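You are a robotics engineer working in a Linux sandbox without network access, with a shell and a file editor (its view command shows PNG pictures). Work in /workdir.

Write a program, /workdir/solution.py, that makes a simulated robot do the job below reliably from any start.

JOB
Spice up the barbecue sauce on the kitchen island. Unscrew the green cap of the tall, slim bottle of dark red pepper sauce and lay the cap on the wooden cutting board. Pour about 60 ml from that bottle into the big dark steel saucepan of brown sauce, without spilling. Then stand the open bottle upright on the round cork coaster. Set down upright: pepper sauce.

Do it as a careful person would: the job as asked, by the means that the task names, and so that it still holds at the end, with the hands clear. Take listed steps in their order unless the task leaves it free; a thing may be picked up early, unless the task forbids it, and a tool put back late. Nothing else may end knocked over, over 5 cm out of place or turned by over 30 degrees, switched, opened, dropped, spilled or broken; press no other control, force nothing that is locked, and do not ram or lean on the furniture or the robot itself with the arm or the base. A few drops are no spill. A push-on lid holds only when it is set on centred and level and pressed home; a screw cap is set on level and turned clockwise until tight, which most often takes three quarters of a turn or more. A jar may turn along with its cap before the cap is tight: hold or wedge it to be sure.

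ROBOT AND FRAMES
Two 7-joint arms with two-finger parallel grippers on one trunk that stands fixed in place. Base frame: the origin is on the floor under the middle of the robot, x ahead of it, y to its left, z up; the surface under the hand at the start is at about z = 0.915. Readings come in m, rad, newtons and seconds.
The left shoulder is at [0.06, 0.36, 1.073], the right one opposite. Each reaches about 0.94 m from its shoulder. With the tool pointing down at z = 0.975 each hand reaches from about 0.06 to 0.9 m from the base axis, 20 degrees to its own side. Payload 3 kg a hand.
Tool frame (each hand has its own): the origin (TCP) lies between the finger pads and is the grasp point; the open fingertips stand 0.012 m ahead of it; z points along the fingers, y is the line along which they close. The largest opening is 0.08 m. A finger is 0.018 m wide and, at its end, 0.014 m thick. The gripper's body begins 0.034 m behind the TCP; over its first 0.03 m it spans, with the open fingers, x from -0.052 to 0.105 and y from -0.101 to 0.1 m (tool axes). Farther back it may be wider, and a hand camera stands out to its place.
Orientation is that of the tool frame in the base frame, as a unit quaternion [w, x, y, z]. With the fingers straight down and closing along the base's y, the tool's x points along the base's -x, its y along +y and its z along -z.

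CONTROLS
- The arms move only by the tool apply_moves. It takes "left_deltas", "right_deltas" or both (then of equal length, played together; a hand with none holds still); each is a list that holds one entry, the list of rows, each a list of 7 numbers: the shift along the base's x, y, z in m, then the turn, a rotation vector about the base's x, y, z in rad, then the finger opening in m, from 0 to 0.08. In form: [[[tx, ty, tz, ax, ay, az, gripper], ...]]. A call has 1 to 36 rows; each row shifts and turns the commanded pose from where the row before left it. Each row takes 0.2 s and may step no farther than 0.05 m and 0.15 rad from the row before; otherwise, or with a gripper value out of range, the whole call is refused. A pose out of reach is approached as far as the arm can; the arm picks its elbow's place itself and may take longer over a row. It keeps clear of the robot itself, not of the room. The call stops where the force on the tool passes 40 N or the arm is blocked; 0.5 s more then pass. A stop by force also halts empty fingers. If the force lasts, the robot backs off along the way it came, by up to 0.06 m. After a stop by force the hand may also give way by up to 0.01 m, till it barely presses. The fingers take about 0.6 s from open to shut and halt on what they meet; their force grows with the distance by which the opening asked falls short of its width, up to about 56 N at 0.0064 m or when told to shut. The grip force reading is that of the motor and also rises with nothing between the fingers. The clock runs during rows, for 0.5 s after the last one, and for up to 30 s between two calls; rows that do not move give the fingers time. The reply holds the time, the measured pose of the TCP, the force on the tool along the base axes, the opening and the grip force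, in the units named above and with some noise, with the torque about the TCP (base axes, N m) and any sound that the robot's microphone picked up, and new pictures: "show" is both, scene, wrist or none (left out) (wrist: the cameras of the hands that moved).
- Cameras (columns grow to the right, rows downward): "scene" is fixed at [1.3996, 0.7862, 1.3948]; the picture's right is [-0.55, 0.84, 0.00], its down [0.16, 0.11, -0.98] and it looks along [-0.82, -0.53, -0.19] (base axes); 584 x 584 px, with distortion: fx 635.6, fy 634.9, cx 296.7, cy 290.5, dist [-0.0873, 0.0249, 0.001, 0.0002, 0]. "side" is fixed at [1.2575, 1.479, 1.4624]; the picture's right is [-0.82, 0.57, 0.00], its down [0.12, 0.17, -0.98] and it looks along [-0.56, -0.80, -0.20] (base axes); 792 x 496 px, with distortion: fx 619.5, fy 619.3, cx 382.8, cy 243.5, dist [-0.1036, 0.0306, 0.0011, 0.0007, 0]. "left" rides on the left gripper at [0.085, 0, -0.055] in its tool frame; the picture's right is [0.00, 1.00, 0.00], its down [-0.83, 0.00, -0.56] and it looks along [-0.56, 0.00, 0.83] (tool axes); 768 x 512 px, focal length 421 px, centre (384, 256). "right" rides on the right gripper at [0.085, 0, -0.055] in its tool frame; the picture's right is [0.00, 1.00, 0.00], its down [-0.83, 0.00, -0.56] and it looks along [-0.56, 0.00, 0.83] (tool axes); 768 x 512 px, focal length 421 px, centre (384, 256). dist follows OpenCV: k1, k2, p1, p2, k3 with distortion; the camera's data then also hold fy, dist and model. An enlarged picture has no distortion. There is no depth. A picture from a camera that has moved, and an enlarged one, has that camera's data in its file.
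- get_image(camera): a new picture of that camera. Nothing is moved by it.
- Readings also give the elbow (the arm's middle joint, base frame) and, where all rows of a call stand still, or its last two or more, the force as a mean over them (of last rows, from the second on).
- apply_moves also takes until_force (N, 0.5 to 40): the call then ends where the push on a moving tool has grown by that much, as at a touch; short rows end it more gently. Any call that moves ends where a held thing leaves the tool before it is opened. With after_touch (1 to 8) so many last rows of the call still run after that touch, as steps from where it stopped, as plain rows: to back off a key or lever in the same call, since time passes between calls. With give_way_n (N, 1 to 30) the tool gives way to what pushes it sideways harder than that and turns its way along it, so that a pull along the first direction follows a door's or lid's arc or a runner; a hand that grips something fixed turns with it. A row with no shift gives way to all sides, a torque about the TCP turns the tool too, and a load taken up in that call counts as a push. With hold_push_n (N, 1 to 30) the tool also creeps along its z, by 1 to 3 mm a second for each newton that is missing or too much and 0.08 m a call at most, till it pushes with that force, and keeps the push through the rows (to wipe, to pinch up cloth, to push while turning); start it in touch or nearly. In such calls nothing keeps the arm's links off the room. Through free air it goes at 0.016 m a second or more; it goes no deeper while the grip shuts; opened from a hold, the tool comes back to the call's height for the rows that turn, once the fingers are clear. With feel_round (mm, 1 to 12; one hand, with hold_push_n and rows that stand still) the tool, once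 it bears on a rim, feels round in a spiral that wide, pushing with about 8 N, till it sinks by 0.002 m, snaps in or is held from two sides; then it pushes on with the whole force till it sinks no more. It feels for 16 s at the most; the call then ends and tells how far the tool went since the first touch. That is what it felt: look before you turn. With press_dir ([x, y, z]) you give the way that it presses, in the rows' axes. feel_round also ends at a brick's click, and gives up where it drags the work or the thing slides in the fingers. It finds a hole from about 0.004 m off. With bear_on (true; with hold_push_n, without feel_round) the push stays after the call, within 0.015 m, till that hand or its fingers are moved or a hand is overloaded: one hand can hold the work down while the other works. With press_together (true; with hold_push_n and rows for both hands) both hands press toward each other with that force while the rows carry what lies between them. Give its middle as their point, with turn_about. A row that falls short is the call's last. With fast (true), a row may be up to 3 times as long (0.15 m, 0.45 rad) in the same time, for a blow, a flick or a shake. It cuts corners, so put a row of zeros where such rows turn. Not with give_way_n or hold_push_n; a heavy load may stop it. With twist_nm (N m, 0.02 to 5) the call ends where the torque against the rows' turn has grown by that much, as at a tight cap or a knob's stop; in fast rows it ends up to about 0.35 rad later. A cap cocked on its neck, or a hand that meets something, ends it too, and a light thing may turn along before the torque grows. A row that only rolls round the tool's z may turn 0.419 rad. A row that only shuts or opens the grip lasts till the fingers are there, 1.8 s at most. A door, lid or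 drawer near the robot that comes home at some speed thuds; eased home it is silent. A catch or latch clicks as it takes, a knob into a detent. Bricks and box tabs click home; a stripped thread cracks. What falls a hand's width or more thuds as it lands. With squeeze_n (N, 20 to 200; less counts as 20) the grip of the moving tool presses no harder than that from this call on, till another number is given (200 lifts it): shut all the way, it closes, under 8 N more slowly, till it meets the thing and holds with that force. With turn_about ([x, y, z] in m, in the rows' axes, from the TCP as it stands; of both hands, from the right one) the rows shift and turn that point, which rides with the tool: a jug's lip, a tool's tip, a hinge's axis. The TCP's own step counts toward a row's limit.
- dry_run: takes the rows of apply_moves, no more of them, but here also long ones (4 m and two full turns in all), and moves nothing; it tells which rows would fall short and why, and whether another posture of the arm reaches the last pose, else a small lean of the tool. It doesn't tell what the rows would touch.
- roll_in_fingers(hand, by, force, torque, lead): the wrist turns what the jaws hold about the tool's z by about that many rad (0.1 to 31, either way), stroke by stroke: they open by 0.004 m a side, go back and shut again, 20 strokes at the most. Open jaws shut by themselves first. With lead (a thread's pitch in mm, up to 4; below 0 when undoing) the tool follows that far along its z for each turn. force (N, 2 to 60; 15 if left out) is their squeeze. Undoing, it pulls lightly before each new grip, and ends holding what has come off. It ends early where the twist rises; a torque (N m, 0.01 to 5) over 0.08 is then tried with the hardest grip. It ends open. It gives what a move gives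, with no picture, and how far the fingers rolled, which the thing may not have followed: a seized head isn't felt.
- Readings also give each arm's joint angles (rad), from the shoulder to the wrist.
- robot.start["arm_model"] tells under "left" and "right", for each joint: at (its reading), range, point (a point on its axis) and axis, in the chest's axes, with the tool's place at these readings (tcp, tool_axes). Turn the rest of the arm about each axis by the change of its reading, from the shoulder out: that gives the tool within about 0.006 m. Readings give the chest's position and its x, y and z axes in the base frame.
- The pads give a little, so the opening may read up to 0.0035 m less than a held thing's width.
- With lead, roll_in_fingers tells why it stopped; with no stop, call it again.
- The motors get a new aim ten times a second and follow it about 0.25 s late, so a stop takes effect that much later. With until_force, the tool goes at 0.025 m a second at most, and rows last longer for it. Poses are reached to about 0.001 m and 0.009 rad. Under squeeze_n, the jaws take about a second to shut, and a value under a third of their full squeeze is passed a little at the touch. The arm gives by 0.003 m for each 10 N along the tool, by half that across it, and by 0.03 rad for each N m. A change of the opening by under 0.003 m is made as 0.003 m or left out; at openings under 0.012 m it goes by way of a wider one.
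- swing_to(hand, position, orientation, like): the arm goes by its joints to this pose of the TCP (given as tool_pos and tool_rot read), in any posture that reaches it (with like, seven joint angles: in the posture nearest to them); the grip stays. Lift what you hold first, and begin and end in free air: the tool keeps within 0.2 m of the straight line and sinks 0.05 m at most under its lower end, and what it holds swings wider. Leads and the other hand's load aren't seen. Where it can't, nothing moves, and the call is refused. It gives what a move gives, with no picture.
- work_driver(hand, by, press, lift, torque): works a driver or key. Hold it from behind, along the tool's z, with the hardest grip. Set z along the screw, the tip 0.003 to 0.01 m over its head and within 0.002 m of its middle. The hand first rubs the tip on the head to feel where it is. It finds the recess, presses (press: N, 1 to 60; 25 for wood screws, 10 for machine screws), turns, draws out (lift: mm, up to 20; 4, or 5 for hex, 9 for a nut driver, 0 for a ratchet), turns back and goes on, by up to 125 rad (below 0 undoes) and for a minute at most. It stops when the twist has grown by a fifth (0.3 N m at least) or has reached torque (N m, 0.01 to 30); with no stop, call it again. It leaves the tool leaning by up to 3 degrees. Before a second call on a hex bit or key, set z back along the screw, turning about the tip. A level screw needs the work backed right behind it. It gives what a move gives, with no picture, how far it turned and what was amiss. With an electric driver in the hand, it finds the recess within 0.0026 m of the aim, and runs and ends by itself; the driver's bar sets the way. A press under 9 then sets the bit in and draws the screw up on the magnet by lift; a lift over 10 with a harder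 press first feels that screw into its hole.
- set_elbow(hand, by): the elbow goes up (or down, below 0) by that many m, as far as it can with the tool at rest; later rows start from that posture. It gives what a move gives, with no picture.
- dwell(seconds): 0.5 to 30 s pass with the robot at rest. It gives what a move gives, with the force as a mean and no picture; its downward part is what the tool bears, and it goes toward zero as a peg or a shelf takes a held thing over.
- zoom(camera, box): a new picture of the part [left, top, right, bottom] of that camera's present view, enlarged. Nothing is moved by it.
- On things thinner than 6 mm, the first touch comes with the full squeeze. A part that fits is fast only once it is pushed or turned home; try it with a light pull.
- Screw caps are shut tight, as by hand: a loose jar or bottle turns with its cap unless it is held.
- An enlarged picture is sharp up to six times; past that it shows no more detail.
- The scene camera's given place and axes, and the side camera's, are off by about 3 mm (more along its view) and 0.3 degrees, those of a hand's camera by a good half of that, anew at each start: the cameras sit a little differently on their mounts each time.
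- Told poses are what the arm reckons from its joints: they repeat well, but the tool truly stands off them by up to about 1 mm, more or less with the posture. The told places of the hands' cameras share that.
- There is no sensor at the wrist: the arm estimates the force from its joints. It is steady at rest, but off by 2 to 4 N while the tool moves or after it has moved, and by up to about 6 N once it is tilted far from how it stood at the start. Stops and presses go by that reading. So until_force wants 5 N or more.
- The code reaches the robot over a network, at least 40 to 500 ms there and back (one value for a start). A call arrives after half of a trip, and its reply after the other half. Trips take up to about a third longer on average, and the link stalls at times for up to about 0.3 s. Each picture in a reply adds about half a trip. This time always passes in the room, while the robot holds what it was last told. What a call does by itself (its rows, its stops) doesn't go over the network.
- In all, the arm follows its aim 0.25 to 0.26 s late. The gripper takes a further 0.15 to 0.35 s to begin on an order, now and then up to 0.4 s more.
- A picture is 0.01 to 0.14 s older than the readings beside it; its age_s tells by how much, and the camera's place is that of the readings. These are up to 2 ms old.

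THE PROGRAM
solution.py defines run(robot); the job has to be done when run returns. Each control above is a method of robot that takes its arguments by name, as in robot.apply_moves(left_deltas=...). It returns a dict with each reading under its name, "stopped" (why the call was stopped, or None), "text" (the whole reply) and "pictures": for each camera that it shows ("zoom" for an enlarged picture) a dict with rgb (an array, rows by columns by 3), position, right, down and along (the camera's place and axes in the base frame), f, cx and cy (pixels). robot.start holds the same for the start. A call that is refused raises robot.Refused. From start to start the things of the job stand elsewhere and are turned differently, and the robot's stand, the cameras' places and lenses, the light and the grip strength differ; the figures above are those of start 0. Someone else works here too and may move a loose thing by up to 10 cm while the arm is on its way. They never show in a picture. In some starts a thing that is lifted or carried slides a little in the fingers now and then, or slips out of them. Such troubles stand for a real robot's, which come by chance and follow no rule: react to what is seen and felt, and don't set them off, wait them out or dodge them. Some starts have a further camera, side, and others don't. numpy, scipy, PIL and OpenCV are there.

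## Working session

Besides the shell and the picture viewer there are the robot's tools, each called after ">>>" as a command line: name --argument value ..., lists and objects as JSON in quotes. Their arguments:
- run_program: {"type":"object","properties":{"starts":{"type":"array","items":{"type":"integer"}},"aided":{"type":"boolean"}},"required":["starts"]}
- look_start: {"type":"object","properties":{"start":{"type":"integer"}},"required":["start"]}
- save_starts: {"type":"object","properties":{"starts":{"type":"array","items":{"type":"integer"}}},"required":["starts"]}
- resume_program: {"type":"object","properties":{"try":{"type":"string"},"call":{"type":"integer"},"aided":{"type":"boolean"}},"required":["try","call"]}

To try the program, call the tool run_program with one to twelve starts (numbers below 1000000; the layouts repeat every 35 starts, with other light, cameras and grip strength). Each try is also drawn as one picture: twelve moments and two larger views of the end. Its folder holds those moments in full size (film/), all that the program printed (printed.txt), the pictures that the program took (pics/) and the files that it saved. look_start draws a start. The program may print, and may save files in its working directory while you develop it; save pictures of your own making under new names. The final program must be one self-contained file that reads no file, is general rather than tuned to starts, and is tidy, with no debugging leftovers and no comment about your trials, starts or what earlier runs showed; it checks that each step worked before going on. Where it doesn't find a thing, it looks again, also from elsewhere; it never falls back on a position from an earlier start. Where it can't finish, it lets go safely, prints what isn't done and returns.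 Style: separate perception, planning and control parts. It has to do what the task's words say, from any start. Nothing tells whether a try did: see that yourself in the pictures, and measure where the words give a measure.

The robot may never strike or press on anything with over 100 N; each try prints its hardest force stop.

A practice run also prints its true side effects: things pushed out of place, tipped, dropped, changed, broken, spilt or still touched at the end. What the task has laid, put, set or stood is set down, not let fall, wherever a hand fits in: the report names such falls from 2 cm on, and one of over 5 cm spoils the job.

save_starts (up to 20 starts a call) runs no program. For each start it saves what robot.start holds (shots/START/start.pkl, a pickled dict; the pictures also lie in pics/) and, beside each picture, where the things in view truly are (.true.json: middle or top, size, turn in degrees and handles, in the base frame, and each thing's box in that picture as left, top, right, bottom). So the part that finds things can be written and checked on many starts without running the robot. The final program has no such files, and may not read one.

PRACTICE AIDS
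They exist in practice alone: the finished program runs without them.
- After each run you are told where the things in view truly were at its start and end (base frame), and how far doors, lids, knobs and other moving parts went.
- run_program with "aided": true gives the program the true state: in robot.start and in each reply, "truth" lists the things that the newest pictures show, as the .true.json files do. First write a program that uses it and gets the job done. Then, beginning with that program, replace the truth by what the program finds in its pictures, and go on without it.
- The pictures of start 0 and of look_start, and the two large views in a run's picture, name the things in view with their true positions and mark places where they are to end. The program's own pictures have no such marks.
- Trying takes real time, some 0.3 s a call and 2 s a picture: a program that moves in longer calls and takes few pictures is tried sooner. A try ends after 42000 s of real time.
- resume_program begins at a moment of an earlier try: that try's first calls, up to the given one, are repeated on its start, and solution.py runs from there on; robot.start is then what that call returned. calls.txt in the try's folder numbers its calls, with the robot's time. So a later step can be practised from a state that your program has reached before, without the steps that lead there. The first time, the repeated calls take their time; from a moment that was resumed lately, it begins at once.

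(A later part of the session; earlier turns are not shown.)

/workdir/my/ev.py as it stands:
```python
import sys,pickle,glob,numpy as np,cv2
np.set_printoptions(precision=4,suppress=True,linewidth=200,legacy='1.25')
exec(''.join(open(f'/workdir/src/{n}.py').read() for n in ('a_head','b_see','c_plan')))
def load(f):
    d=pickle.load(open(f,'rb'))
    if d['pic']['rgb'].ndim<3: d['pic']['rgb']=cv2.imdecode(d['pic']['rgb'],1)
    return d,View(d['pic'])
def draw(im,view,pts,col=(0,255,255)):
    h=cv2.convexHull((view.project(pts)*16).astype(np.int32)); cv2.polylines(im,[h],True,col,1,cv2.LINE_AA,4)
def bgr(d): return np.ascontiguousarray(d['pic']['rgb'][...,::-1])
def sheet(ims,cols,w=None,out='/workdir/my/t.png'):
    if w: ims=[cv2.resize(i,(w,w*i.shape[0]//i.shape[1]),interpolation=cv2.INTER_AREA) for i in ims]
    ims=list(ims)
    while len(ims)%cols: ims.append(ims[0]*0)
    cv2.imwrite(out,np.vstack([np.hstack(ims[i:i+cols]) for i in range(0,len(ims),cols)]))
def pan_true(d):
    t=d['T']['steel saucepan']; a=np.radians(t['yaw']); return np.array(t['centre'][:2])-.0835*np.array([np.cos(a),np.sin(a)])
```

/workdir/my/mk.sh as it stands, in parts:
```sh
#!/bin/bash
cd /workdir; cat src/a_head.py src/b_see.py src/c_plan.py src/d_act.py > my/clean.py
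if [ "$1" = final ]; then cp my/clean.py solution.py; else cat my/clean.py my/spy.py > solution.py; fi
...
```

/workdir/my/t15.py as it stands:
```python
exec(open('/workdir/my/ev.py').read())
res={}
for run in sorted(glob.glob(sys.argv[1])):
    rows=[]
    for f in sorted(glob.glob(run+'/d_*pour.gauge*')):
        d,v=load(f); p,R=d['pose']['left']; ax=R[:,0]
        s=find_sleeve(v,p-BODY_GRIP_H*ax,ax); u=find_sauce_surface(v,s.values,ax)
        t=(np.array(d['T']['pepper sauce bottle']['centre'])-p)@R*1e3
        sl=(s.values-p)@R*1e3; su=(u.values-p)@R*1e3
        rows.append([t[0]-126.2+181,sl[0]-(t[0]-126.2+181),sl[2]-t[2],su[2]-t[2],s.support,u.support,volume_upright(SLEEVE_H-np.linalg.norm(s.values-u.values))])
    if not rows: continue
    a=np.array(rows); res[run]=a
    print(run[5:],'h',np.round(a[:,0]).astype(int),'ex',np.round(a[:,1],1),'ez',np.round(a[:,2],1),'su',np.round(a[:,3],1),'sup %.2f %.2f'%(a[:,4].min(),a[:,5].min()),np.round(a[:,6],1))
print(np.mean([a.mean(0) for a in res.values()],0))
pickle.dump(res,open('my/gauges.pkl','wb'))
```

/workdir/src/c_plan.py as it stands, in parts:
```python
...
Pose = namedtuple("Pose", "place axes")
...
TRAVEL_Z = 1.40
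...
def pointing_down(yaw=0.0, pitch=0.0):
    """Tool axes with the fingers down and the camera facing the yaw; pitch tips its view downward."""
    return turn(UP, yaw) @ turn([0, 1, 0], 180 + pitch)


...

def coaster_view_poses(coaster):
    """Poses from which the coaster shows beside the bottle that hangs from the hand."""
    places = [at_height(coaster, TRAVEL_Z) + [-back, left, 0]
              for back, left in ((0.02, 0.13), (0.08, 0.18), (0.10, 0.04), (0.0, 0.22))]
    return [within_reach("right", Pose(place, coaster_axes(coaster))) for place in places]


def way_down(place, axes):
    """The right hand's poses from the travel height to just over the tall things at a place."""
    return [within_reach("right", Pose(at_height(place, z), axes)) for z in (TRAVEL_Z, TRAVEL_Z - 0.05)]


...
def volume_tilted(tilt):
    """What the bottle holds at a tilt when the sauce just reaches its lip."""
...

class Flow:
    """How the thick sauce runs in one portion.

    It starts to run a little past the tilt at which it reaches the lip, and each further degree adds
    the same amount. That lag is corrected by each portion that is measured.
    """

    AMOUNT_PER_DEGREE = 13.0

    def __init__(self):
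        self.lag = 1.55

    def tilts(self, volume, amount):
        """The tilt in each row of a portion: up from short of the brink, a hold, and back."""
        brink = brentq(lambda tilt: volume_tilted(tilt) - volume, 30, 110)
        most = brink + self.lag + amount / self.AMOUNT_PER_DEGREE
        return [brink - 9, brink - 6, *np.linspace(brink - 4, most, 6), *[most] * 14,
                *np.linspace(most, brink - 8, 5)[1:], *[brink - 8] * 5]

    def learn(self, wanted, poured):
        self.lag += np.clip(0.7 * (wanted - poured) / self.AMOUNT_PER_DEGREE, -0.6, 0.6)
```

```bash
cd /workdir && cat my/flow3.py; python my/t15.py 'runs/01[12]*'; python my/rep.py 'runs/01[12]*' | cut -c1-120; for s in 8 13 14 15 18 19 20 21; do grep -h "tilts ->" runs/012_start$s/log.txt; done
```

```text
src=open('/workdir/my/flow.py').read(); exec(src[:src.index("TH=np")])
G=pickle.load(open('my/gauges.pkl','rb')); D=[]
def brink(V): return brentq(lambda t: volume_tilted(t)-V,30,110)
for k,(run,a) in enumerate(G.items()):
    th=[d[3] for d in data(run+'/log.txt')]; V=a[:,6][-len(th)-1:]
    for i,t in enumerate(th): D.append((k,i,V[i],t,V[i]-V[i+1],t-brink(V[i])))
D=np.array(D); K=len(G); k=D[:,0].astype(int); V,got,over=D[:,2],D[:,4],D[:,5]
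def model(p,off): 
    o=over-p[1]-p[2]*(V-300)/100-off; return p[0]*(np.logaddexp(0,o/p[3])*p[3])
for lam in (100,3):
    r=least_squares(lambda x:np.r_[model(x[:4],x[4:][k])-got,x[4:]*lam,(x[3]-.3)*3],np.r_[13,1.4,0,.3,np.zeros(K)])
    print(r.x,'rms',r.fun[:len(D)].std())
for d,e in zip(D,r.fun): print(list(G)[int(d[0])][5:],int(d[1]),'V %.0f th %.1f got %.1f over %.2f'%tuple(d[2:]),'res %.1f'%e)
011_start0 h [76 76 76 76 76 77 76 76] ex [ 0.4  0.4 -0.5  0.3 -0.  -0.1  0.1  0. ] ez [1.6 1.3 0.6 1.3 1.3 0.9 0.8 0.9] su [-0.1  1.9  1.3  2.   1.7  0.3  0.1  0.4] sup 0.58 0.67 [335.  302.6 286.6 284.3 283.6 283.5 281.4 278.6]
011_start10 h [81 81 81 81] ex [-3.7 -3.7 -3.3 -3.6] ez [-0.5 -0.4 -0.1 -0.4] su [ 0.7 -0.5 -0.1 -0.3] sup 0.89 0.65 [308.6 270.6 254.7 253.5]
011_start11 h [79 78 78 79 79 79 79 79] ex [-1.7 -1.3 -1.6 -1.8 -1.7 -2.1 -1.8 -2.1] ez [0.3 0.1 0.9 0.5 1.1 0.7 0.8 0.4] su [ 1.  -0.4  0.6  0.1  0.7  0.4  0.3 -0.1] sup 0.85 0.74 [310.7 283.7 266.5 263.7 260.6 259.2 257.9 256.4]
011_start12 h [75 74 71 67] ex [1.3 1.8 2.1 1.7] ez [0.8 0.5 0.2 1. ] su [-0.6  1.9  1.1  2. ] sup 0.57 0.78 [350.4 310.8 296.3 294.2]
011_start4 h [76 71 72 68 62 62 57 57] ex [ 0.7  0.   0.  -0.2  0.1  0.2  0.9  0.4] ez [1.5 0.2 0.8 0.8 0.4 1.4 0.5 0.6] su [-0.   1.8  2.1  0.7  0.2  1.3  1.3  1.5] sup 0.60 0.61 [334.1 295.1 281.7 281.3 278.  276.3 271.7 269.8]
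011_start7 h [74 75 74 75 74 74 74 74] ex [2.4 1.5 1.6 1.4 1.8 1.9 1.9 1.7] ez [-1.2 -1.7 -1.3 -2.1 -1.5 -1.8 -1.5 -1.6] su [-0.8 -2.3  0.1 -2.4 -1.4 -2.1 -1.7 -1.8] sup 0.57 0.68 [310.5 280.5 260.  261.4 258.7 259.  258.2 256.7]
011_start9 h [74 74 74 74 74 74 74 74] ex [1.1 1.3 1.5 1.4 1.7 1.6 1.6 1.4] ez [-2.  -1.6 -1.6 -1.4 -1.3 -1.1 -1.5 -1.9] su [-1.2 -2.  -1.5 -1.5 -1.3 -1.5 -2.  -1.4] sup 0.59 0.62 [305.2 268.9 256.  252.  250.3 251.  250.4 246. ]
012_start13 h [75 75 75] ex [1.5 1.7 1.4] ez [-2.7 -2.6 -3.1] su [-4.7 -4.2 -3.4] sup 0.65 0.68 [362.4 342.4 300.9]
012_start14 h [76 75 55] ex [-0.   0.1  0.4] ez [1.4 1.9 1.6] su [-0.1  2.   1.4] sup 0.56 0.71 [349.2 318.9 292.8]
012_start15 h [76 77 76] ex [ 0.1 -0.7 -0. ] ez [1.  1.3 1. ] su [2.  0.8 1.2] sup 0.59 0.67 [300.4 254.3 243.3]
012_start18 h [77 77 77] ex [-0.8 -0.8 -0.6] ez [-1.1 -1.5 -0.7] su [-2.1 -0.6  2.1] sup 0.68 0.46 [264.4 221.4 205.4]
012_start19 h [75 76 75 76] ex [0.9 0.2 0.7 0.4] ez [-2.7 -3.  -2.9 -2.5] su [-2.8 -3.1 -3.1 -2.1] sup 0.58 0.72 [319.5 282.1 264.3 260.2]
012_start20 h [77 78 77] ex [-0.8 -1.3 -0.6] ez [-0.5  0.5  0.1] su [-1.1  2.2  0.8] sup 0.82 0.70 [332.  293.1 268. ]
012_start21 h [76 77 75] ex [-0.4 -0.7  0.5] ez [-0.5  0.1  0.1] su [-2.1  1.5 -0. ] sup 0.58 0.73 [345.2 310.1 280.4]
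012_start8 h [75 76 75] ex [1.1 0.6 1.1] ez [0.9 0.9 0.7] su [-0.8  0.2  1.3] sup 0.53 0.67 [350.9 326.5 283. ]
[ 74.8647   0.0722  -0.2412  -0.2463   0.6586   0.7543 288.2571]
011_start0 V0 0 [] None [] maxtilt 1.0 ['END bottle-coaster [226. 721. 342.] tilt 1 cap-board [-112. -135.   26.] tilt 0
011_start4 V0 0 [] None [] maxtilt 0.0 ['END bottle-coaster [194. 718. 323.] tilt 0 cap-board [-109. -133.   26.] tilt 0
011_start7 V0 0 [] None ['8:green', '19:pan', '20:pan', '22:pan', '26:pan', '27:pan', '29:pan'] maxtilt 1.0 ['END bottle
011_start8 V0 0 [] None [] maxtilt 0.0 ['END bottle-coaster [-76. 246. 122.] tilt 0 cap-board [-191. -357.  230.] tilt 0
    ['#3 survey:left hand out of reach, approached as far as the arm can: row 8 (', '#4 survey:left hand out of reach, a
012_start8 V0 350 ['24/36', '43/36'] None [] maxtilt 2.0 ['END bottle-coaster [ -2.   1. 130.] tilt 0 cap-board [-112. -
011_start9 V0 0 [] None ['8:green', '40:green'] maxtilt 1.0 ['END bottle-coaster [  2.  -2. 131.] tilt 0 cap-board [-111
011_start10 V0 0 [] None ['28:green', '31:coaster', '34:coaster', '40:coaster'] maxtilt 1.0 ['END bottle-coaster [ -1.  
Not finished: the bottle couldn't be set down on the coaster
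011_start11 V0 0 [] None [] maxtilt 1.0 ['END bottle-coaster [270. 700. 346.] tilt 1 cap-board [-113. -137.   26.] tilt 
011_start12 V0 0 [] None ['11:pan'] maxtilt 1.0 ['END bottle-coaster [  1.   4. 130.] tilt 0 cap-board [-114. -132.   26
012_start13 V0 362 ['20/36', '42/40'] None ['25:green'] maxtilt 3.0 ['END bottle-coaster [ 10.  -5. 130.] tilt 0 cap-boa
012_start14 V0 349 ['30/36', '26/30'] None ['26:coaster', '27:coaster', '28:coaster'] maxtilt 2.0 ['END bottle-coaster [
012_start15 V0 300 ['46/36', '11/14'] None ['26:coaster', '27:coaster', '28:coaster'] maxtilt 0.0 ['END bottle-coaster [
012_start16 V0 0 [] None ['8:green'] maxtilt 0.0 ['END bottle-coaster [ 79. 294. 377.] tilt 0 cap-board [ -58. -349.  48
012_start17 V0 0 [] None [] maxtilt 1.0 ['END bottle-coaster [ 70. 296. 377.] tilt 0 cap-board [ -57. -349.  485.] tilt 
012_start18 V0 265 ['42/36', '17/18'] None ['26:coaster', '27:coaster', '28:coaster', '29:coaster'] maxtilt 1.0 ['END bo
Not finished: the coaster wasn't found
012_start19 V0 319 ['37/36', '18/23', '4/5'] None ['8:green', '28:green', '29:coaster', '30:coaster', '31:coaster', '33:
Not finished: the bottle couldn't be stood on the coaster
012_start20 V0 332 ['39/36', '25/21'] None ['26:coaster', '27:coaster', '28:coaster'] maxtilt 1.0 ['END bottle-coaster [
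012_start21 V0 345 ['35/36', '30/25'] None ['8:green', '28:coaster', '29:coaster', '30:coaster'] maxtilt 0.0 ['END bottl
       tilts -> ((350.49967503255345, 36.0), 1.55, 82.59134516549312)
       tilts -> ((326.0264058378802, 35.526730805326736), 2.15, 84.93096718837592)
       tilts -> ((362.49681766995883, 36.0), 1.55, 81.4125302512378)
       tilts -> ((342.6737009815895, 40.17688331163066), 2.15, 84.15539858762092)
       tilts -> ((349.2168626866887, 36.0), 1.55, 82.70261110285597)
       tilts -> ((318.73700996535905, 29.520147278670322), 1.8472386996207097, 84.58542034201118)
       tilts -> ((300.42609848369113, 36.0), 1.55, 85.69087322095142)
       tilts -> ((254.16769641944737, 13.741597935756232), 0.997624504233028, 85.33226763456962)
       tilts -> ((264.52909463571194, 36.0), 1.55, 87.19214765232685)
       tilts -> ((222.22704669252747, 17.697952056815524), 1.2106589569054513, 87.0569029734805)
       tilts -> ((319.3727140339829, 36.0), 1.55, 84.75162369472456)
       tilts -> ((282.02348964669557, 22.650775612712664), 1.4773494560691436, 85.38565627821389)
       tilts -> ((264.07484606791485, 4.702132033931946), 1.7305411809731714, 84.9830876791467)
       tilts -> ((331.9570436123634, 36.0), 1.55, 83.9946167200996)
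       tilts -> ((293.2083712347728, 21.251327622409406), 1.4019945642835834, 84.72820224006895)
       tilts -> ((345.29829165634413, 36.0), 1.55, 83.0277848439886)
       tilts -> ((310.2063046639862, 24.90801300764207), 1.5988930081038037, 84.42631486070067)
```

```bash
cd /workdir && cat my/flow.py | head -30; diff <(sed -n '/^class Flow/,/^# ===/p' runs/011_start0/solution.py) <(sed -n '/^class Flow/,/^# ===/p' runs/012_start8/solution.py); grep -A22 "def pour_portion" runs/011_start0/solution.py; grep -B3 -A8 "tilts ->" runs/012_start8/log.txt | cut -c1-170 | head -40
```

```text
exec(open('/workdir/my/ev.py').read())
import re
def data(pat):
    D=[]
    for f in sorted(glob.glob(pat)):
        L=[l for l in open(f) if 'plan ->' in l or 'tilts ->' in l or 'gauge ->' in l]; k=0
        for a,b in zip(L,L[1:]):
            if 'gauge' not in a and 'gauge' in b:
                (V0,amt),rate,th=eval(a.split('->')[1]); D.append((f[5:-8],k,V0,th,V0-float(b.split('->')[1]),amt)); k+=1
    return D
TH=np.arange(60,100,.25); HD=np.linspace(-.002,.04,85); TAB=np.array([[volume_tilted(t,h) for h in HD] for t in TH])
def head(t,V):
    i=min(int((t-60)/.25),len(TH)-2); w=(t-TH[i])/.25
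    return np.interp(V,TAB[i]*(1-w)+TAB[i+1]*w,HD)*1e3
def sim(V0,tilts,k,n,h0,dth=0):
    V=V0
    for t in tilts:
        V-=k*max(head(max(t+dth,60),V)-h0,0)**n*.2
    return V0-V
if __name__=='__main__':
    D=data(sys.argv[1]); F=Flow(); S=[(V0,F.tilts(V0,th),a) for _,_,V0,th,a,_ in D]
    old=[(V0,list(np.linspace(77,th+.15,5))+[th+.15]*21,V0-V1) for V0,V1,th in((354.6,303.4,83.35),(303.4,262,85.3),(294.6,280.6,83.35),(280.6,245.5,85.3),(357.3,297.4,83.35),(297.4,250.4,85.3),(340,298,83.35),(298,256,85.3))]
    for x0,free in (([.5,1.5,0,0],[0,2]),([.5,1.5,0,0],[0,1]),([.5,1.5,0,0],[0,1,2]),([.5,1.5,0,0],[0,1,2,3])):
        def P(x): p=np.array(x0,float); p[free]=x; return p
        r=least_squares(lambda x:[sim(V0,t,*P(x))-a for V0,t,a in S],np.array(x0)[free]); print(P(r.x),np.round(r.fun,1),'old',np.round([sim(V0,t,*P(r.x))-a for V0,t,a in old],1))
    for d in D: print(d[0],d[1],'V0 %.0f th %.1f got %.1f aim %.1f'%d[2:],'brink %.1f head %.1f'%(F.brink(d[2]),head(d[3],d[2])))
2c2
<     """How the thick sauce runs over the lip."""
---
>     """How the thick sauce runs in one portion.
4,5c4,6
<     def __init__(self):
<         self.rate = 0.53
---
>     It starts to run a little past the tilt at which it reaches the lip, and each further degree adds
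>     the same amount. That lag is corrected by each portion that is measured.
>     """
7,10c8
<     @staticmethod
<     def brink(volume):
<         """The tilt at which the sauce reaches the lip."""
<         return brentq(lambda tilt: volume_tilted(tilt) - volume, 30, 110)
---
>     AMOUNT_PER_DEGREE = 13.0
12,15c10,11
<     def tilts(self, volume, most):
<         """The tilt in each row of one portion: over the brink, a hold, and back."""
<         dry = self.brink(volume) - 4
<         return [*np.linspace(dry, most, 6), *[most] * 14, *np.linspace(most, dry - 4, 5)[1:], *[dry - 4] * 5]
---
>     def __init__(self):
>         self.lag = 1.55
17,24c13,18
<     @staticmethod
<     def poured(volume, tilts, rate):
<         left = volume
<         for tilt in tilts:
<             if left > volume_tilted(tilt):
<                 head = brentq(lambda h: volume_tilted(tilt, h) - left, 0, 0.2)
<                 left -= rate * (1e3 * head) ** 1.5 * ROW_SECONDS
<         return volume - left
---
>     def tilts(self, volume, amount):
>         """The tilt in each row of a portion: up from short of the brink, a hold, and back."""
>         brink = brentq(lambda tilt: volume_tilted(tilt) - volume, 30, 110)
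>         most = brink + self.lag + amount / self.AMOUNT_PER_DEGREE
>         return [brink - 9, brink - 6, *np.linspace(brink - 4, most, 6), *[most] * 14,
>                 *np.linspace(most, brink - 8, 5)[1:], *[brink - 8] * 5]
26,30c20,21
<     def plan(self, volume, amount):
<         """The tilts that should pour this amount."""
<         brink = self.brink(volume)
<         options = [self.tilts(volume, brink + over) for over in np.arange(0.5, 8.1, 0.1)]
<         return min(options, key=lambda tilts: abs(self.poured(volume, tilts, self.rate) - amount))
---
>     def learn(self, wanted, poured):
>         self.lag += np.clip(0.7 * (wanted - poured) / self.AMOUNT_PER_DEGREE, -0.6, 0.6)
    def pour_portion(self, tilts):
        """Tip the bottle through the tilts, once the pan is seen under its lip, and right it again."""
        left = self.left
        for _ in range(ATTEMPTS):
            path = self.look_for_pan()
            left.go(*[path.pose(tilt) for tilt in (0, 25, 50, tilts[0] - 5)], pace=0.02, spin=6)
            pan = find_pan(self.right.look())
            in_place = pan is not None and flat_distance(pan, self.pan) < 0.015
            if in_place:
                left.go(*[path.pose(tilt) for tilt in (tilts[0] - 2, *tilts)])
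            left.go(*[path.pose(tilt) for tilt in (50, 25, 0)], pace=0.02, spin=6)
            if in_place:
                return
        raise Stuck("the saucepan wasn't seen under the bottle")

    def pour(self):
        left = self.left
        flow = Flow()
        left.go(self.look_for_pan().pose(0), pace=0.02)
        left.wait(2)
        full = volume = self.gauge()
        for share in (0.55, 0.8, 1.0, 1.0, 1.2, 1.5, 2.0):
            self.pour_portion(flow.plan(volume, share * (PORTION - self.poured)))
       find_sleeve -> Fit(values=array([0.749 , 0.347 , 1.3151]), support=0.7285714285714285)
       find_sauce_surface -> Fit(values=array([0.7486, 0.3484, 1.2919]), support=0.7222222222222222)
       gauge -> 350.49967503255345
       tilts -> ((350.49967503255345, 36.0), 1.55, 82.59134516549312)
#50  133.6 pour.pour_portion.look_for_pan apply r p[0.3711, 0.0306, 1.3302] q[0.41, -0.45, 0.37, 1.97, 0.23, 1.16, -0.16] F[-0.4, 1.3, -0.3] w0.0796 g0.1 
   #51 pic16 right pour.pour_portion.look_for_pan bottle [0.751, 0.348, 1.259] tilt 0 inhand [-409.  -99.  271.] cap [ 38. -27. 400.] t0
       find_pan -> [0.59  0.307 1.057]
#52  138.4 pour.pour_portion apply l p[0.7499, 0.3505, 1.1501] q[0.02, 0.5, -0.4, 1.63, 1.7, 1.74, -0.16] F[-0.8, 2.4, -2.0] w0.0556 g42.8 
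   #53 pic17 right pour.pour_portion bottle [0.732, 0.343, 1.158] tilt 69 inhand [-352.  -87.  355.] cap [ 38. -27. 400.] t0
       find_pan -> [0.59  0.307 1.057]
#54  146.3 pour.pour_portion apply l p[0.7502, 0.3496, 1.1485] q[0.01, 0.5, -0.39, 1.63, 1.7, 1.74, -0.17] F[-1.4, 0.3, -0.5] w0.0556 g42.2 
#55  150.1 pour.pour_portion apply l p[0.7499, 0.35, 1.2382] q[0.02, 0.41, -0.39, 1.57, 1.69, 1.71, 1.2] F[-1.4, 2.6, -3.1] w0.0556 g42.7 
--
       find_sleeve -> Fit(values=array([0.7484, 0.3468, 1.3146]), support=0.6911764705882353)
       find_sauce_surface -> Fit(values=array([0.7484, 0.3472, 1.2782]), support=0.9111111111111111)
       gauge -> 326.0264058378802
       tilts -> ((326.0264058378802, 35.526730805326736), 2.15, 84.93096718837592)
#58  155.2 pour.pour_portion.look_for_pan apply r p[0.3711, 0.0306, 1.3302] q[0.41, -0.45, 0.37, 1.97, 0.23, 1.16, -0.16] F[-0.5, 1.1, -0.1] w0.0796 g0.0 
   #59 pic19 right pour.pour_portion.look_for_pan bottle [0.751, 0.348, 1.259] tilt 0 inhand [-409.  -99.  271.] cap [ 38. -27. 400.] t0
       find_pan -> [0.59  0.307 1.057]
#60  160.1 pour.pour_portion apply l p[0.75, 0.3502, 1.1472] q[0.02, 0.51, -0.4, 1.63, 1.7, 1.74, -0.19] F[-0.8, 3.3, 0.2] w0.0556 g42.4 
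   #61 pic20 right pour.pour_portion bottle [0.732, 0.343, 1.155] tilt 70 inhand [-350.  -87.  358.] cap [ 38. -27. 400.] t0
       find_pan -> [0.59  0.307 1.057]
#62  167.9 pour.pour_portion apply l p[0.7501, 0.3496, 1.1456] q[0.01, 0.51, -0.39, 1.63, 1.7, 1.74, -0.21] F[-0.4, 2.8, -3.0] w0.0556 g42.6 
#63  171.7 pour.pour_portion apply l p[0.7507, 0.3495, 1.2383] q[0.02, 0.41, -0.39, 1.57, 1.69, 1.71, 1.2] F[-1.3, 2.7, 0.0] w0.0556 g42.0 
```

```bash
cd /workdir && cat > my/flow4.py <<'E'
exec(open('/workdir/my/ev.py').read())
G=pickle.load(open('my/gauges.pkl','rb')); D=[]
TH=np.arange(60,100,.1); VT=np.array([volume_tilted(t) for t in TH])
def brink(V): return np.interp(-V,-VT,TH)
def cap(t): return np.interp(t,TH,VT)
def thetas(f):
    L=[l for l in open(f) if 'plan ->' in l or 'tilts ->' in l or 'gauge ->' in l]
    return [eval(a.split('->')[1])[2] for a,b in zip(L,L[1:]) if 'gauge' not in a and 'gauge' in b]
for k,(run,a) in enumerate(G.items()):
    th=thetas(run+'/log.txt'); V=a[:,6][-len(th)-1:]
    for i,t in enumerate(th): D.append((k,i,V[i],t,V[i]-V[i+1]))
D=np.array(D); K=len(G); k=D[:,0].astype(int); V,th,got=D[:,2],D[:,3],D[:,4]; over=th-brink(V); first=D[:,1]==0
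sp=lambda o,w=.25: np.logaddexp(0,o/w)*w
def dyn(p,off):
    v=V.copy(); b=brink(V)
    for t in [*np.linspace(b-4,th,6),*[th]*14,*np.linspace(th,b-8,5)[1:]]:
        v=v-p[0]*np.maximum(t-off-p[1]-brink(v),0)**p[2]*.2
    return V-v
M={'lin':(lambda p,off:p[0]*sp(over-p[1]-off),[13,1.5]),
   'lin+first':(lambda p,off:p[0]*sp(over-p[1]-off-p[2]*first),[13,1.5,0]),
   'static':(lambda p,off:p[0]*sp(V-cap(th-p[1]-off),3),[.7,1.5]),
   'static2':(lambda p,off:p[0]*sp(V-cap(th-p[1]-off)-p[2],3),[.7,1.5,0]),
   'linV':(lambda p,off:p[0]*(1+p[2]*np.maximum(V-310,0)/100)*sp(over-p[1]-off),[13,1.5,0]),
   'dyn':(dyn,[3,.5,1.5])}
R={}
for n,(f,x0) in M.items():
    m=len(x0)
    for lam in (1e3,8):
        r=least_squares(lambda x:np.r_[f(x[:m],x[m:][k])-got,x[m:]*lam],np.r_[x0,np.zeros(K)]); e=r.fun[:len(D)]
        print(n,lam,np.round(r.x[:m],2),'rms %.2f first %.2f later %.2f'%(np.sqrt((e**2).mean()),np.sqrt((e[first]**2).mean()),np.sqrt((e[~first]**2).mean())),'offsd %.2f'%r.x[m:].std())
        if lam>100: R[n]=e
if len(sys.argv)>1:
  for j,d in enumerate(D): print(list(G)[int(d[0])][5:],int(d[1]),'V %.0f th %.1f got %.1f'%tuple(d[2:]),'over %.2f'%over[j],' '.join('%5.1f'%R[n][j] for n in R))
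E
python my/flow4.py v
```

```text
lin 1000.0 [12.69  1.55] rms 4.43 first 7.06 later 3.01 offsd 0.00
lin 8 [14.28  1.73] rms 2.13 first 2.94 later 1.76 offsd 0.35
lin+first 1000.0 [12.03  1.52 -0.17] rms 4.39 first 6.98 later 2.99 offsd 0.00
lin+first 8 [16.54  1.86  0.27] rms 1.79 first 2.24 later 1.60 offsd 0.36
static 1000.0 [0.64 1.66] rms 3.36 first 4.07 later 3.08 offsd 0.00
static 8 [0.65 1.67] rms 1.87 first 2.24 later 1.72 offsd 0.21
static2 1000.0 [  0.64   2.29 -15.48] rms 3.29 first 4.00 later 3.00 offsd 0.00
static2 8 [  0.66   2.35 -16.42] rms 1.71 first 2.01 later 1.58 offsd 0.22
linV 1000.0 [16.15  1.74 -0.75] rms 3.30 first 4.08 later 2.98 offsd 0.00
linV 8 [16.21  1.77 -0.62] rms 1.60 first 1.96 later 1.45 offsd 0.24
dyn 1000.0 [6.15 1.49 1.18] rms 3.35 first 4.14 later 3.02 offsd 0.00
dyn 8 [4.72 1.33 1.5 ] rms 1.55 first 1.61 later 1.53 offsd 0.23
011_start0 0 V 335 th 83.8 got 32.4 over 4.30   2.5   3.1   0.7   1.1   1.1   2.0
011_start0 1 V 303 th 84.2 got 16.0 over 2.91   1.3   0.7   2.8   2.9   2.8   2.1
011_start0 2 V 287 th 83.9 got 2.3 over 1.88   2.7   2.7   1.5   1.9   1.8   2.1
011_start0 3 V 284 th 83.7 got 0.7 over 1.60   1.9   1.9   0.3   0.5   1.1   0.3
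011_start0 4 V 284 th 83.8 got 0.1 over 1.71   3.2   3.3   1.6   1.9   2.4   2.1
011_start0 5 V 284 th 84.1 got 2.1 over 1.99   3.9   3.9   3.1   3.3   3.1   3.6
011_start0 6 V 281 th 84.2 got 2.8 over 2.00   3.4   3.4   2.7   2.9   2.6   3.1
011_start10 0 V 309 th 84.8 got 38.0 over 3.81  -9.3  -8.4  -5.3  -5.8  -4.7  -6.6
011_start10 1 V 271 th 84.9 got 15.9 over 2.30  -6.1  -6.3  -5.3  -5.7  -6.4  -5.8
011_start10 2 V 255 th 84.2 got 1.2 over 0.92  -0.9  -0.9  -1.2  -1.2  -1.0  -1.2
011_start11 0 V 311 th 84.7 got 27.0 over 3.81   1.7   2.6   5.3   4.9   6.1   4.1
011_start11 1 V 284 th 85.2 got 17.2 over 3.09   2.5   1.8   6.0   5.4   4.7   4.3
011_start11 2 V 267 th 84.9 got 2.8 over 2.10   4.5   4.4   4.4   4.1   3.8   4.5
011_start11 3 V 264 th 84.7 got 3.2 over 1.81   1.1   1.1  -0.3  -0.4   0.2   0.3
011_start11 4 V 261 th 84.6 got 1.4 over 1.60   1.2   1.2  -0.5  -0.5   0.4  -0.3
011_start11 5 V 259 th 84.7 got 1.3 over 1.62   1.4   1.4  -0.3  -0.4   0.6  -0.1
011_start11 6 V 258 th 84.7 got 1.5 over 1.61   1.2   1.3  -0.5  -0.5   0.4  -0.3
011_start12 0 V 350 th 83.1 got 39.6 over 4.78   1.4   1.7  -7.1  -5.9  -5.4  -3.1
011_start12 1 V 311 th 83.3 got 14.5 over 2.39  -3.8  -4.0  -4.4  -3.3  -3.9  -3.9
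011_start12 2 V 296 th 82.6 got 2.1 over 0.99  -1.8  -1.7  -2.1  -2.0  -1.9  -2.1
011_start4 0 V 334 th 83.8 got 38.9 over 4.31  -3.8  -3.2  -5.2  -4.9  -4.9  -4.1
011_start4 1 V 295 th 84.1 got 13.4 over 2.47  -1.6  -1.9  -1.0  -0.8  -1.4  -1.3
011_start4 2 V 282 th 83.7 got 0.4 over 1.48   1.4   1.5   0.0   0.2   0.8  -0.4
011_start4 3 V 281 th 84.0 got 3.3 over 1.76   0.6   0.6  -0.9  -0.7  -0.3  -0.3
011_start4 4 V 278 th 84.0 got 1.7 over 1.72   1.8   1.8   0.2   0.4   0.9   0.7
011_start4 5 V 276 th 84.1 got 4.6 over 1.67  -1.6  -1.5  -3.2  -3.1  -2.4  -2.8
011_start4 6 V 272 th 84.2 got 1.9 over 1.65   1.0   1.0  -0.7  -0.6   0.2  -0.4
011_start7 0 V 310 th 84.7 got 30.0 over 3.84  -0.9   0.0   2.9   2.5   3.7   1.7
011_start7 1 V 281 th 85.1 got 20.5 over 2.90  -3.3  -3.9  -0.4  -0.9  -1.8  -1.9
011_start7 2 V 260 th 84.5 got -1.4 over 1.41   2.8   2.9   1.6   1.6   2.3   1.4
011_start7 3 V 261 th 84.5 got 2.7 over 1.54  -0.5  -0.5  -2.1  -2.1  -1.2  -2.3
011_start7 4 V 259 th 84.5 got -0.3 over 1.41   1.8   1.9   0.6   0.6   1.3   0.3
011_start7 5 V 259 th 84.7 got 0.8 over 1.63   1.9   2.0   0.3   0.2   1.2   0.5
011_start7 6 V 258 th 84.9 got 1.5 over 1.82   2.9   3.0   1.7   1.4   2.0   2.2
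011_start9 0 V 305 th 85.0 got 36.3 over 3.81  -7.7  -6.7  -3.2  -3.8  -3.0  -4.7
011_start9 1 V 269 th 85.1 got 12.9 over 2.39  -2.1  -2.3  -0.9  -1.3  -2.1  -1.5
011_start9 2 V 256 th 84.8 got 4.0 over 1.59  -1.5  -1.5  -3.2  -3.2  -2.3  -3.1
011_start9 3 V 252 th 84.4 got 1.7 over 1.02  -1.3  -1.3  -1.7  -1.7  -1.4  -1.7
011_start9 4 V 250 th 84.3 got -0.7 over 0.90   0.9   0.9   0.7   0.7   0.8   0.7
011_start9 5 V 251 th 84.5 got 0.6 over 1.12  -0.1  -0.0  -0.6  -0.6  -0.3  -0.6
011_start9 6 V 250 th 84.7 got 4.4 over 1.30  -3.4  -3.4  -4.3  -4.3  -3.8  -4.4
012_start13 0 V 362 th 81.4 got 20.0 over 4.31  15.0  15.6   0.3   4.2   5.2   6.3
012_start13 1 V 342 th 84.2 got 41.5 over 5.22   5.1   3.0   2.4   2.3   1.0   4.3
012_start14 0 V 349 th 82.7 got 30.3 over 4.32   4.8   5.4  -3.5  -1.6  -1.0   0.5
012_start14 1 V 319 th 84.6 got 26.1 over 4.13   6.6   5.3   9.7   9.3   9.8   9.0
012_start15 0 V 300 th 85.7 got 46.1 over 4.32 -11.0 -10.4  -3.7  -4.7  -4.6  -6.1
012_start15 1 V 254 th 85.3 got 11.0 over 2.06  -4.1  -4.1  -4.2  -4.7  -4.9  -4.1
012_start18 0 V 264 th 87.2 got 43.0 over 4.31  -7.9  -7.3   2.3   1.0  -1.5  -1.4
012_start18 1 V 221 th 87.1 got 16.0 over 2.54  -3.4  -3.7  -0.7  -1.8  -3.0  -2.3
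012_start19 0 V 320 th 84.8 got 37.4 over 4.33  -2.1  -1.6   1.5   1.0   1.3   0.7
012_start19 1 V 282 th 85.4 got 17.8 over 3.22   3.5   2.7   7.7   7.0   6.1   5.7
012_start19 2 V 264 th 85.0 got 4.1 over 2.10   3.3   3.2   3.2   2.9   2.5   3.3
012_start20 0 V 332 th 84.0 got 38.8 over 4.32  -3.6  -3.1  -4.1  -4.0  -4.1  -3.4
012_start20 1 V 293 th 84.7 got 25.1 over 3.03  -6.2  -6.9  -3.5  -3.8  -4.2  -4.8
012_start21 0 V 345 th 83.0 got 35.1 over 4.31  -0.0   0.6  -6.4  -5.0  -4.6  -3.2
012_start21 1 V 310 th 84.4 got 29.7 over 3.51  -4.8  -5.8  -2.2  -2.4  -1.2  -3.1
012_start8 0 V 351 th 82.6 got 24.4 over 4.35  11.2  11.7   2.0   4.1   4.8   6.3
012_start8 1 V 326 th 84.9 got 43.5 over 4.91  -0.8  -2.7   2.9   2.2   1.4   2.4
```

```bash
cd /workdir && python - <<'E'
s=open('src/c_plan.py').read()
a=s.index('class Flow:')
s=s[:a]+'''def brink(volume):
    """The tilt at which this much sauce reaches the lip."""
    return brentq(lambda tilt: volume_tilted(tilt) - volume, 30, 110)


class Flow:
    """How the thick sauce runs in one portion.

    It starts to run a little past the brink, and in the time of a portion a share of what the bottle
    can't hold at that tilt runs out. That lag is corrected by each portion that is measured.
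    """

    SHARE = 0.65

    def __init__(self):
        self.lag = 1.67

    def tilts(self, volume, amount):
        """The tilt in each row of a portion: up from short of the brink, a hold, and back."""
        start, most = brink(volume), brink(volume - amount / self.SHARE) + self.lag
        return [start - 9, start - 6, *np.linspace(start - 4, most, 6), *[most] * 14,
                *np.linspace(most, start - 8, 5)[1:], *[start - 8] * 5]

    def learn(self, volume, wanted, poured):
        miss = brink(volume - wanted / self.SHARE) - brink(volume - poured / self.SHARE)
        self.lag += np.clip(0.7 * miss, -0.6, 0.6)
'''
a=s.index('def coaster_view_poses'); b=s.index('def way_down')
s=s[:a]+'''def coaster_view_poses(coaster):
    """Poses from which the coaster shows beside the bottle that hangs from the hand."""
    places = [[max(coaster[0] - back, 0.26), coaster[1] + left, TRAVEL_Z]
              for back, left in ((0.03, 0.20), (0.08, 0.29), (0.0, 0.13), (0.12, 0.20))]
    return [Pose(np.array(place), pointing_down(0, 0)) for place in places]


'''+s[b:]
open('src/c_plan.py','w').write(s)
E
grep -h -E "stand_bottle|pass_to_right" runs/012_start19/log.txt | cut -c1-190 | head -30; cat runs/012_start19/calls.txt | sed -n 25,36p | cut -c1-250
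```

```text
#74  163.8 pass_to_right apply r p[0.379, -0.0513, 1.4554] q[0.24, -0.04, 0.51, 1.06, 0.02, 2.12, 0.76] F[0.2, 0.7, 1.6] w0.0796 g0.0 
#75  169.7 pass_to_right apply l p[0.3809, -0.0505, 1.2763] q[0.43, -0.3, 0.09, 2.3, 1.67, 1.43, 1.14] F[-3.4, 1.3, -3.3] w0.0564 g53.4 
   #76 pic25 left pass_to_right.foot_in_left.gauge bottle [0.381, -0.052, 1.298] tilt 0 inhand [22. -1.  1.] cap [-325.   77. -203.] t0
#77  170.8 pass_to_right apply r p[0.3798, -0.0512, 1.455] q[0.24, -0.04, 0.51, 1.05, 0.02, 2.12, 0.75] F[0.0, 0.9, 1.3] w0.0796 g0.0 
   #78 pic26 right pass_to_right bottle [0.381, -0.052, 1.298] tilt 0 inhand [ -1.  -0. 157.] cap [  3. 220. 502.] t0
#79  171.8 pass_to_right.grip_from_above apply r p[0.3802, -0.0527, 1.4464] q[0.23, -0.07, 0.49, 1.12, 0.04, 2.09, 0.74] F[-0.8, 1.3, 1.9] w0.0796 g0.0 
   #80 pic27 right pass_to_right.grip_from_above bottle [0.381, -0.051, 1.298] tilt 0 inhand [ -1.   2. 148.] cap [  2. 222. 494.] t0
#81  174.4 pass_to_right.grip_from_above apply r p[0.3804, -0.0534, 1.3995] q[0.21, -0.21, 0.44, 1.41, 0.09, 1.92, 0.68] F[2.1, -0.2, 2.4] w0.0796 g0.1 
   #82 pic28 right pass_to_right.grip_from_above bottle [0.38, -0.051, 1.298] tilt 0 inhand [  0.   3. 101.] cap [  3. 222. 447.] t0
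#83  176.0 pass_to_right.grip_from_above apply r p[0.38, -0.053, 1.3997] q[0.21, -0.21, 0.44, 1.41, 0.1, 1.92, 0.68] F[3.1, 1.6, 1.7] w0.029 g53.9 
#84  177.9 pass_to_right apply l p[0.3809, -0.0499, 1.2762] q[0.43, -0.3, 0.09, 2.3, 1.67, 1.44, 1.13] F[-1.8, 1.0, -4.0] w0.08 g0.0 
#85  179.7 pass_to_right apply l p[0.4329, 0.091, 1.2758] q[0.28, -0.29, -0.14, 2.29, 1.45, 1.74, 1.13] F[-2.4, -0.1, -3.3] w0.08 g0.0 
#86  182.7 stand_bottle.lower_onto_coaster apply r p[0.2965, -0.1671, 1.3997] q[0.08, -0.64, 0.31, 1.75, 0.2, 2.0, 1.14] F[1.1, -0.3, 1.8] w0.029 g53.9 
   #87 pic29 right stand_bottle.lower_onto_coaster bottle [0.295, -0.165, 1.298] tilt 2 inhand [  3.   1. 102.] cap [161. 306. 446.] t0
#88  184.3 stand_bottle.lower_onto_coaster apply r p[0.2366, -0.1173, 1.3993] q[0.1, -0.7, 0.4, 1.75, 0.29, 2.04, 1.27] F[1.6, -0.4, 0.4] w0.029 g54.7 
   #89 pic30 right stand_bottle.lower_onto_coaster bottle [0.234, -0.116, 1.297] tilt 2 inhand [  3.  -0. 102.] cap [ 83. 308. 446.] t0
#90  186.8 stand_bottle.lower_onto_coaster apply r p[0.2161, -0.2566, 1.3998] q[0.14, -0.9, 0.14, 1.9, 0.13, 2.13, 1.02] F[1.2, 2.2, 1.5] w0.029 g54.2 
   #91 pic31 right stand_bottle.lower_onto_coaster bottle [0.215, -0.256, 1.297] tilt 2 inhand [  1.  -0. 103.] cap [159. 425. 447.] t0
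#92  190.0 stand_bottle.lower_onto_coaster apply r p[0.3164, -0.0762, 1.3994] q[0.06, -0.45, 0.5, 1.58, 0.22, 1.96, 1.32] F[0.8, 0.3, 2.1] w0.029 g54.2 
   #93 pic32 right stand_bottle.lower_onto_coaster bottle [0.315, -0.075, 1.297] tilt 2 inhand [  2.   0. 102.] cap [115. 223. 447.] t0
#94  195.3 stand_bottle.lower_onto_coaster apply r p[0.3164, -0.2953, 1.19] q[0.05, -0.96, 0.12, 2.54, 0.1, 1.56, 0.84] F[0.4, -0.4, 2.6] w0.029 g53.3 
   #95 pic33 right stand_bottle.lower_onto_coaster bottle [0.315, -0.294, 1.088] tilt 2 inhand [  2.   0. 102.] cap [259. 388. 237.] t0
#96  198.3 stand_bottle apply r p[0.3165, -0.2962, 1.399] q[0.02, -0.7, 0.1, 1.82, 0.07, 2.01, 0.85] F[-0.6, 0.8, -2.3] w0.029 g54.2 
#97  200.3 stand_bottle.lower_onto_coaster apply r p[0.2968, -0.1656, 1.3997] q[0.05, -0.64, 0.32, 1.74, 0.21, 2.0, 1.13] F[-0.8, -0.1, -0.8] w0.029 g53.7 
   #98 pic34 right stand_bottle.lower_onto_coaster bottle [0.294, -0.163, 1.298] tilt 2 inhand [  4.   0. 102.] cap [160. 304. 447.] t0
#99  201.9 stand_bottle.lower_onto_coaster apply r p[0.236, -0.1161, 1.4001] q[0.08, -0.71, 0.41, 1.74, 0.3, 2.04, 1.26] F[0.1, 0.7, -1.6] w0.029 g54.7 
   #100 pic35 right stand_bottle.lower_onto_coaster bottle [0.234, -0.114, 1.298] tilt 2 inhand [  3.   0. 102.] cap [ 81. 307. 447.] t0
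#101  204.4 stand_bottle.lower_onto_coaster apply r p[0.2159, -0.2554, 1.3998] q[0.12, -0.9, 0.15, 1.9, 0.14, 2.13, 1.01] F[0.2, 0.5, -1.2] w0.029 g54.3 
   #102 pic36 right stand_bottle.lower_onto_coaster bottle [0.214, -0.254, 1.298] tilt 2 inhand [  2.  -0. 102.] cap [156. 424. 448.] t0
#103  207.4 stand_bottle.lower_onto_coaster apply r p[0.3161, -0.0748, 1.4001] q[0.04, -0.45, 0.51, 1.58, 0.23, 1.96, 1.31] F[-1.1, -1.3, -0.7] w0.029 g54.7 
25 40.6 s apply_moves
26 42.3 s apply_moves
27 42.4 s get_image
28 43.3 s apply_moves
29 68.6 s roll_in_fingers
30 69.9 s apply_moves
31 71.8 s apply_moves
32 78.6 s apply_moves
33 86.0 s apply_moves
34 88.3 s apply_moves
35 88.4 s get_image
36 91.1 s apply_moves
```

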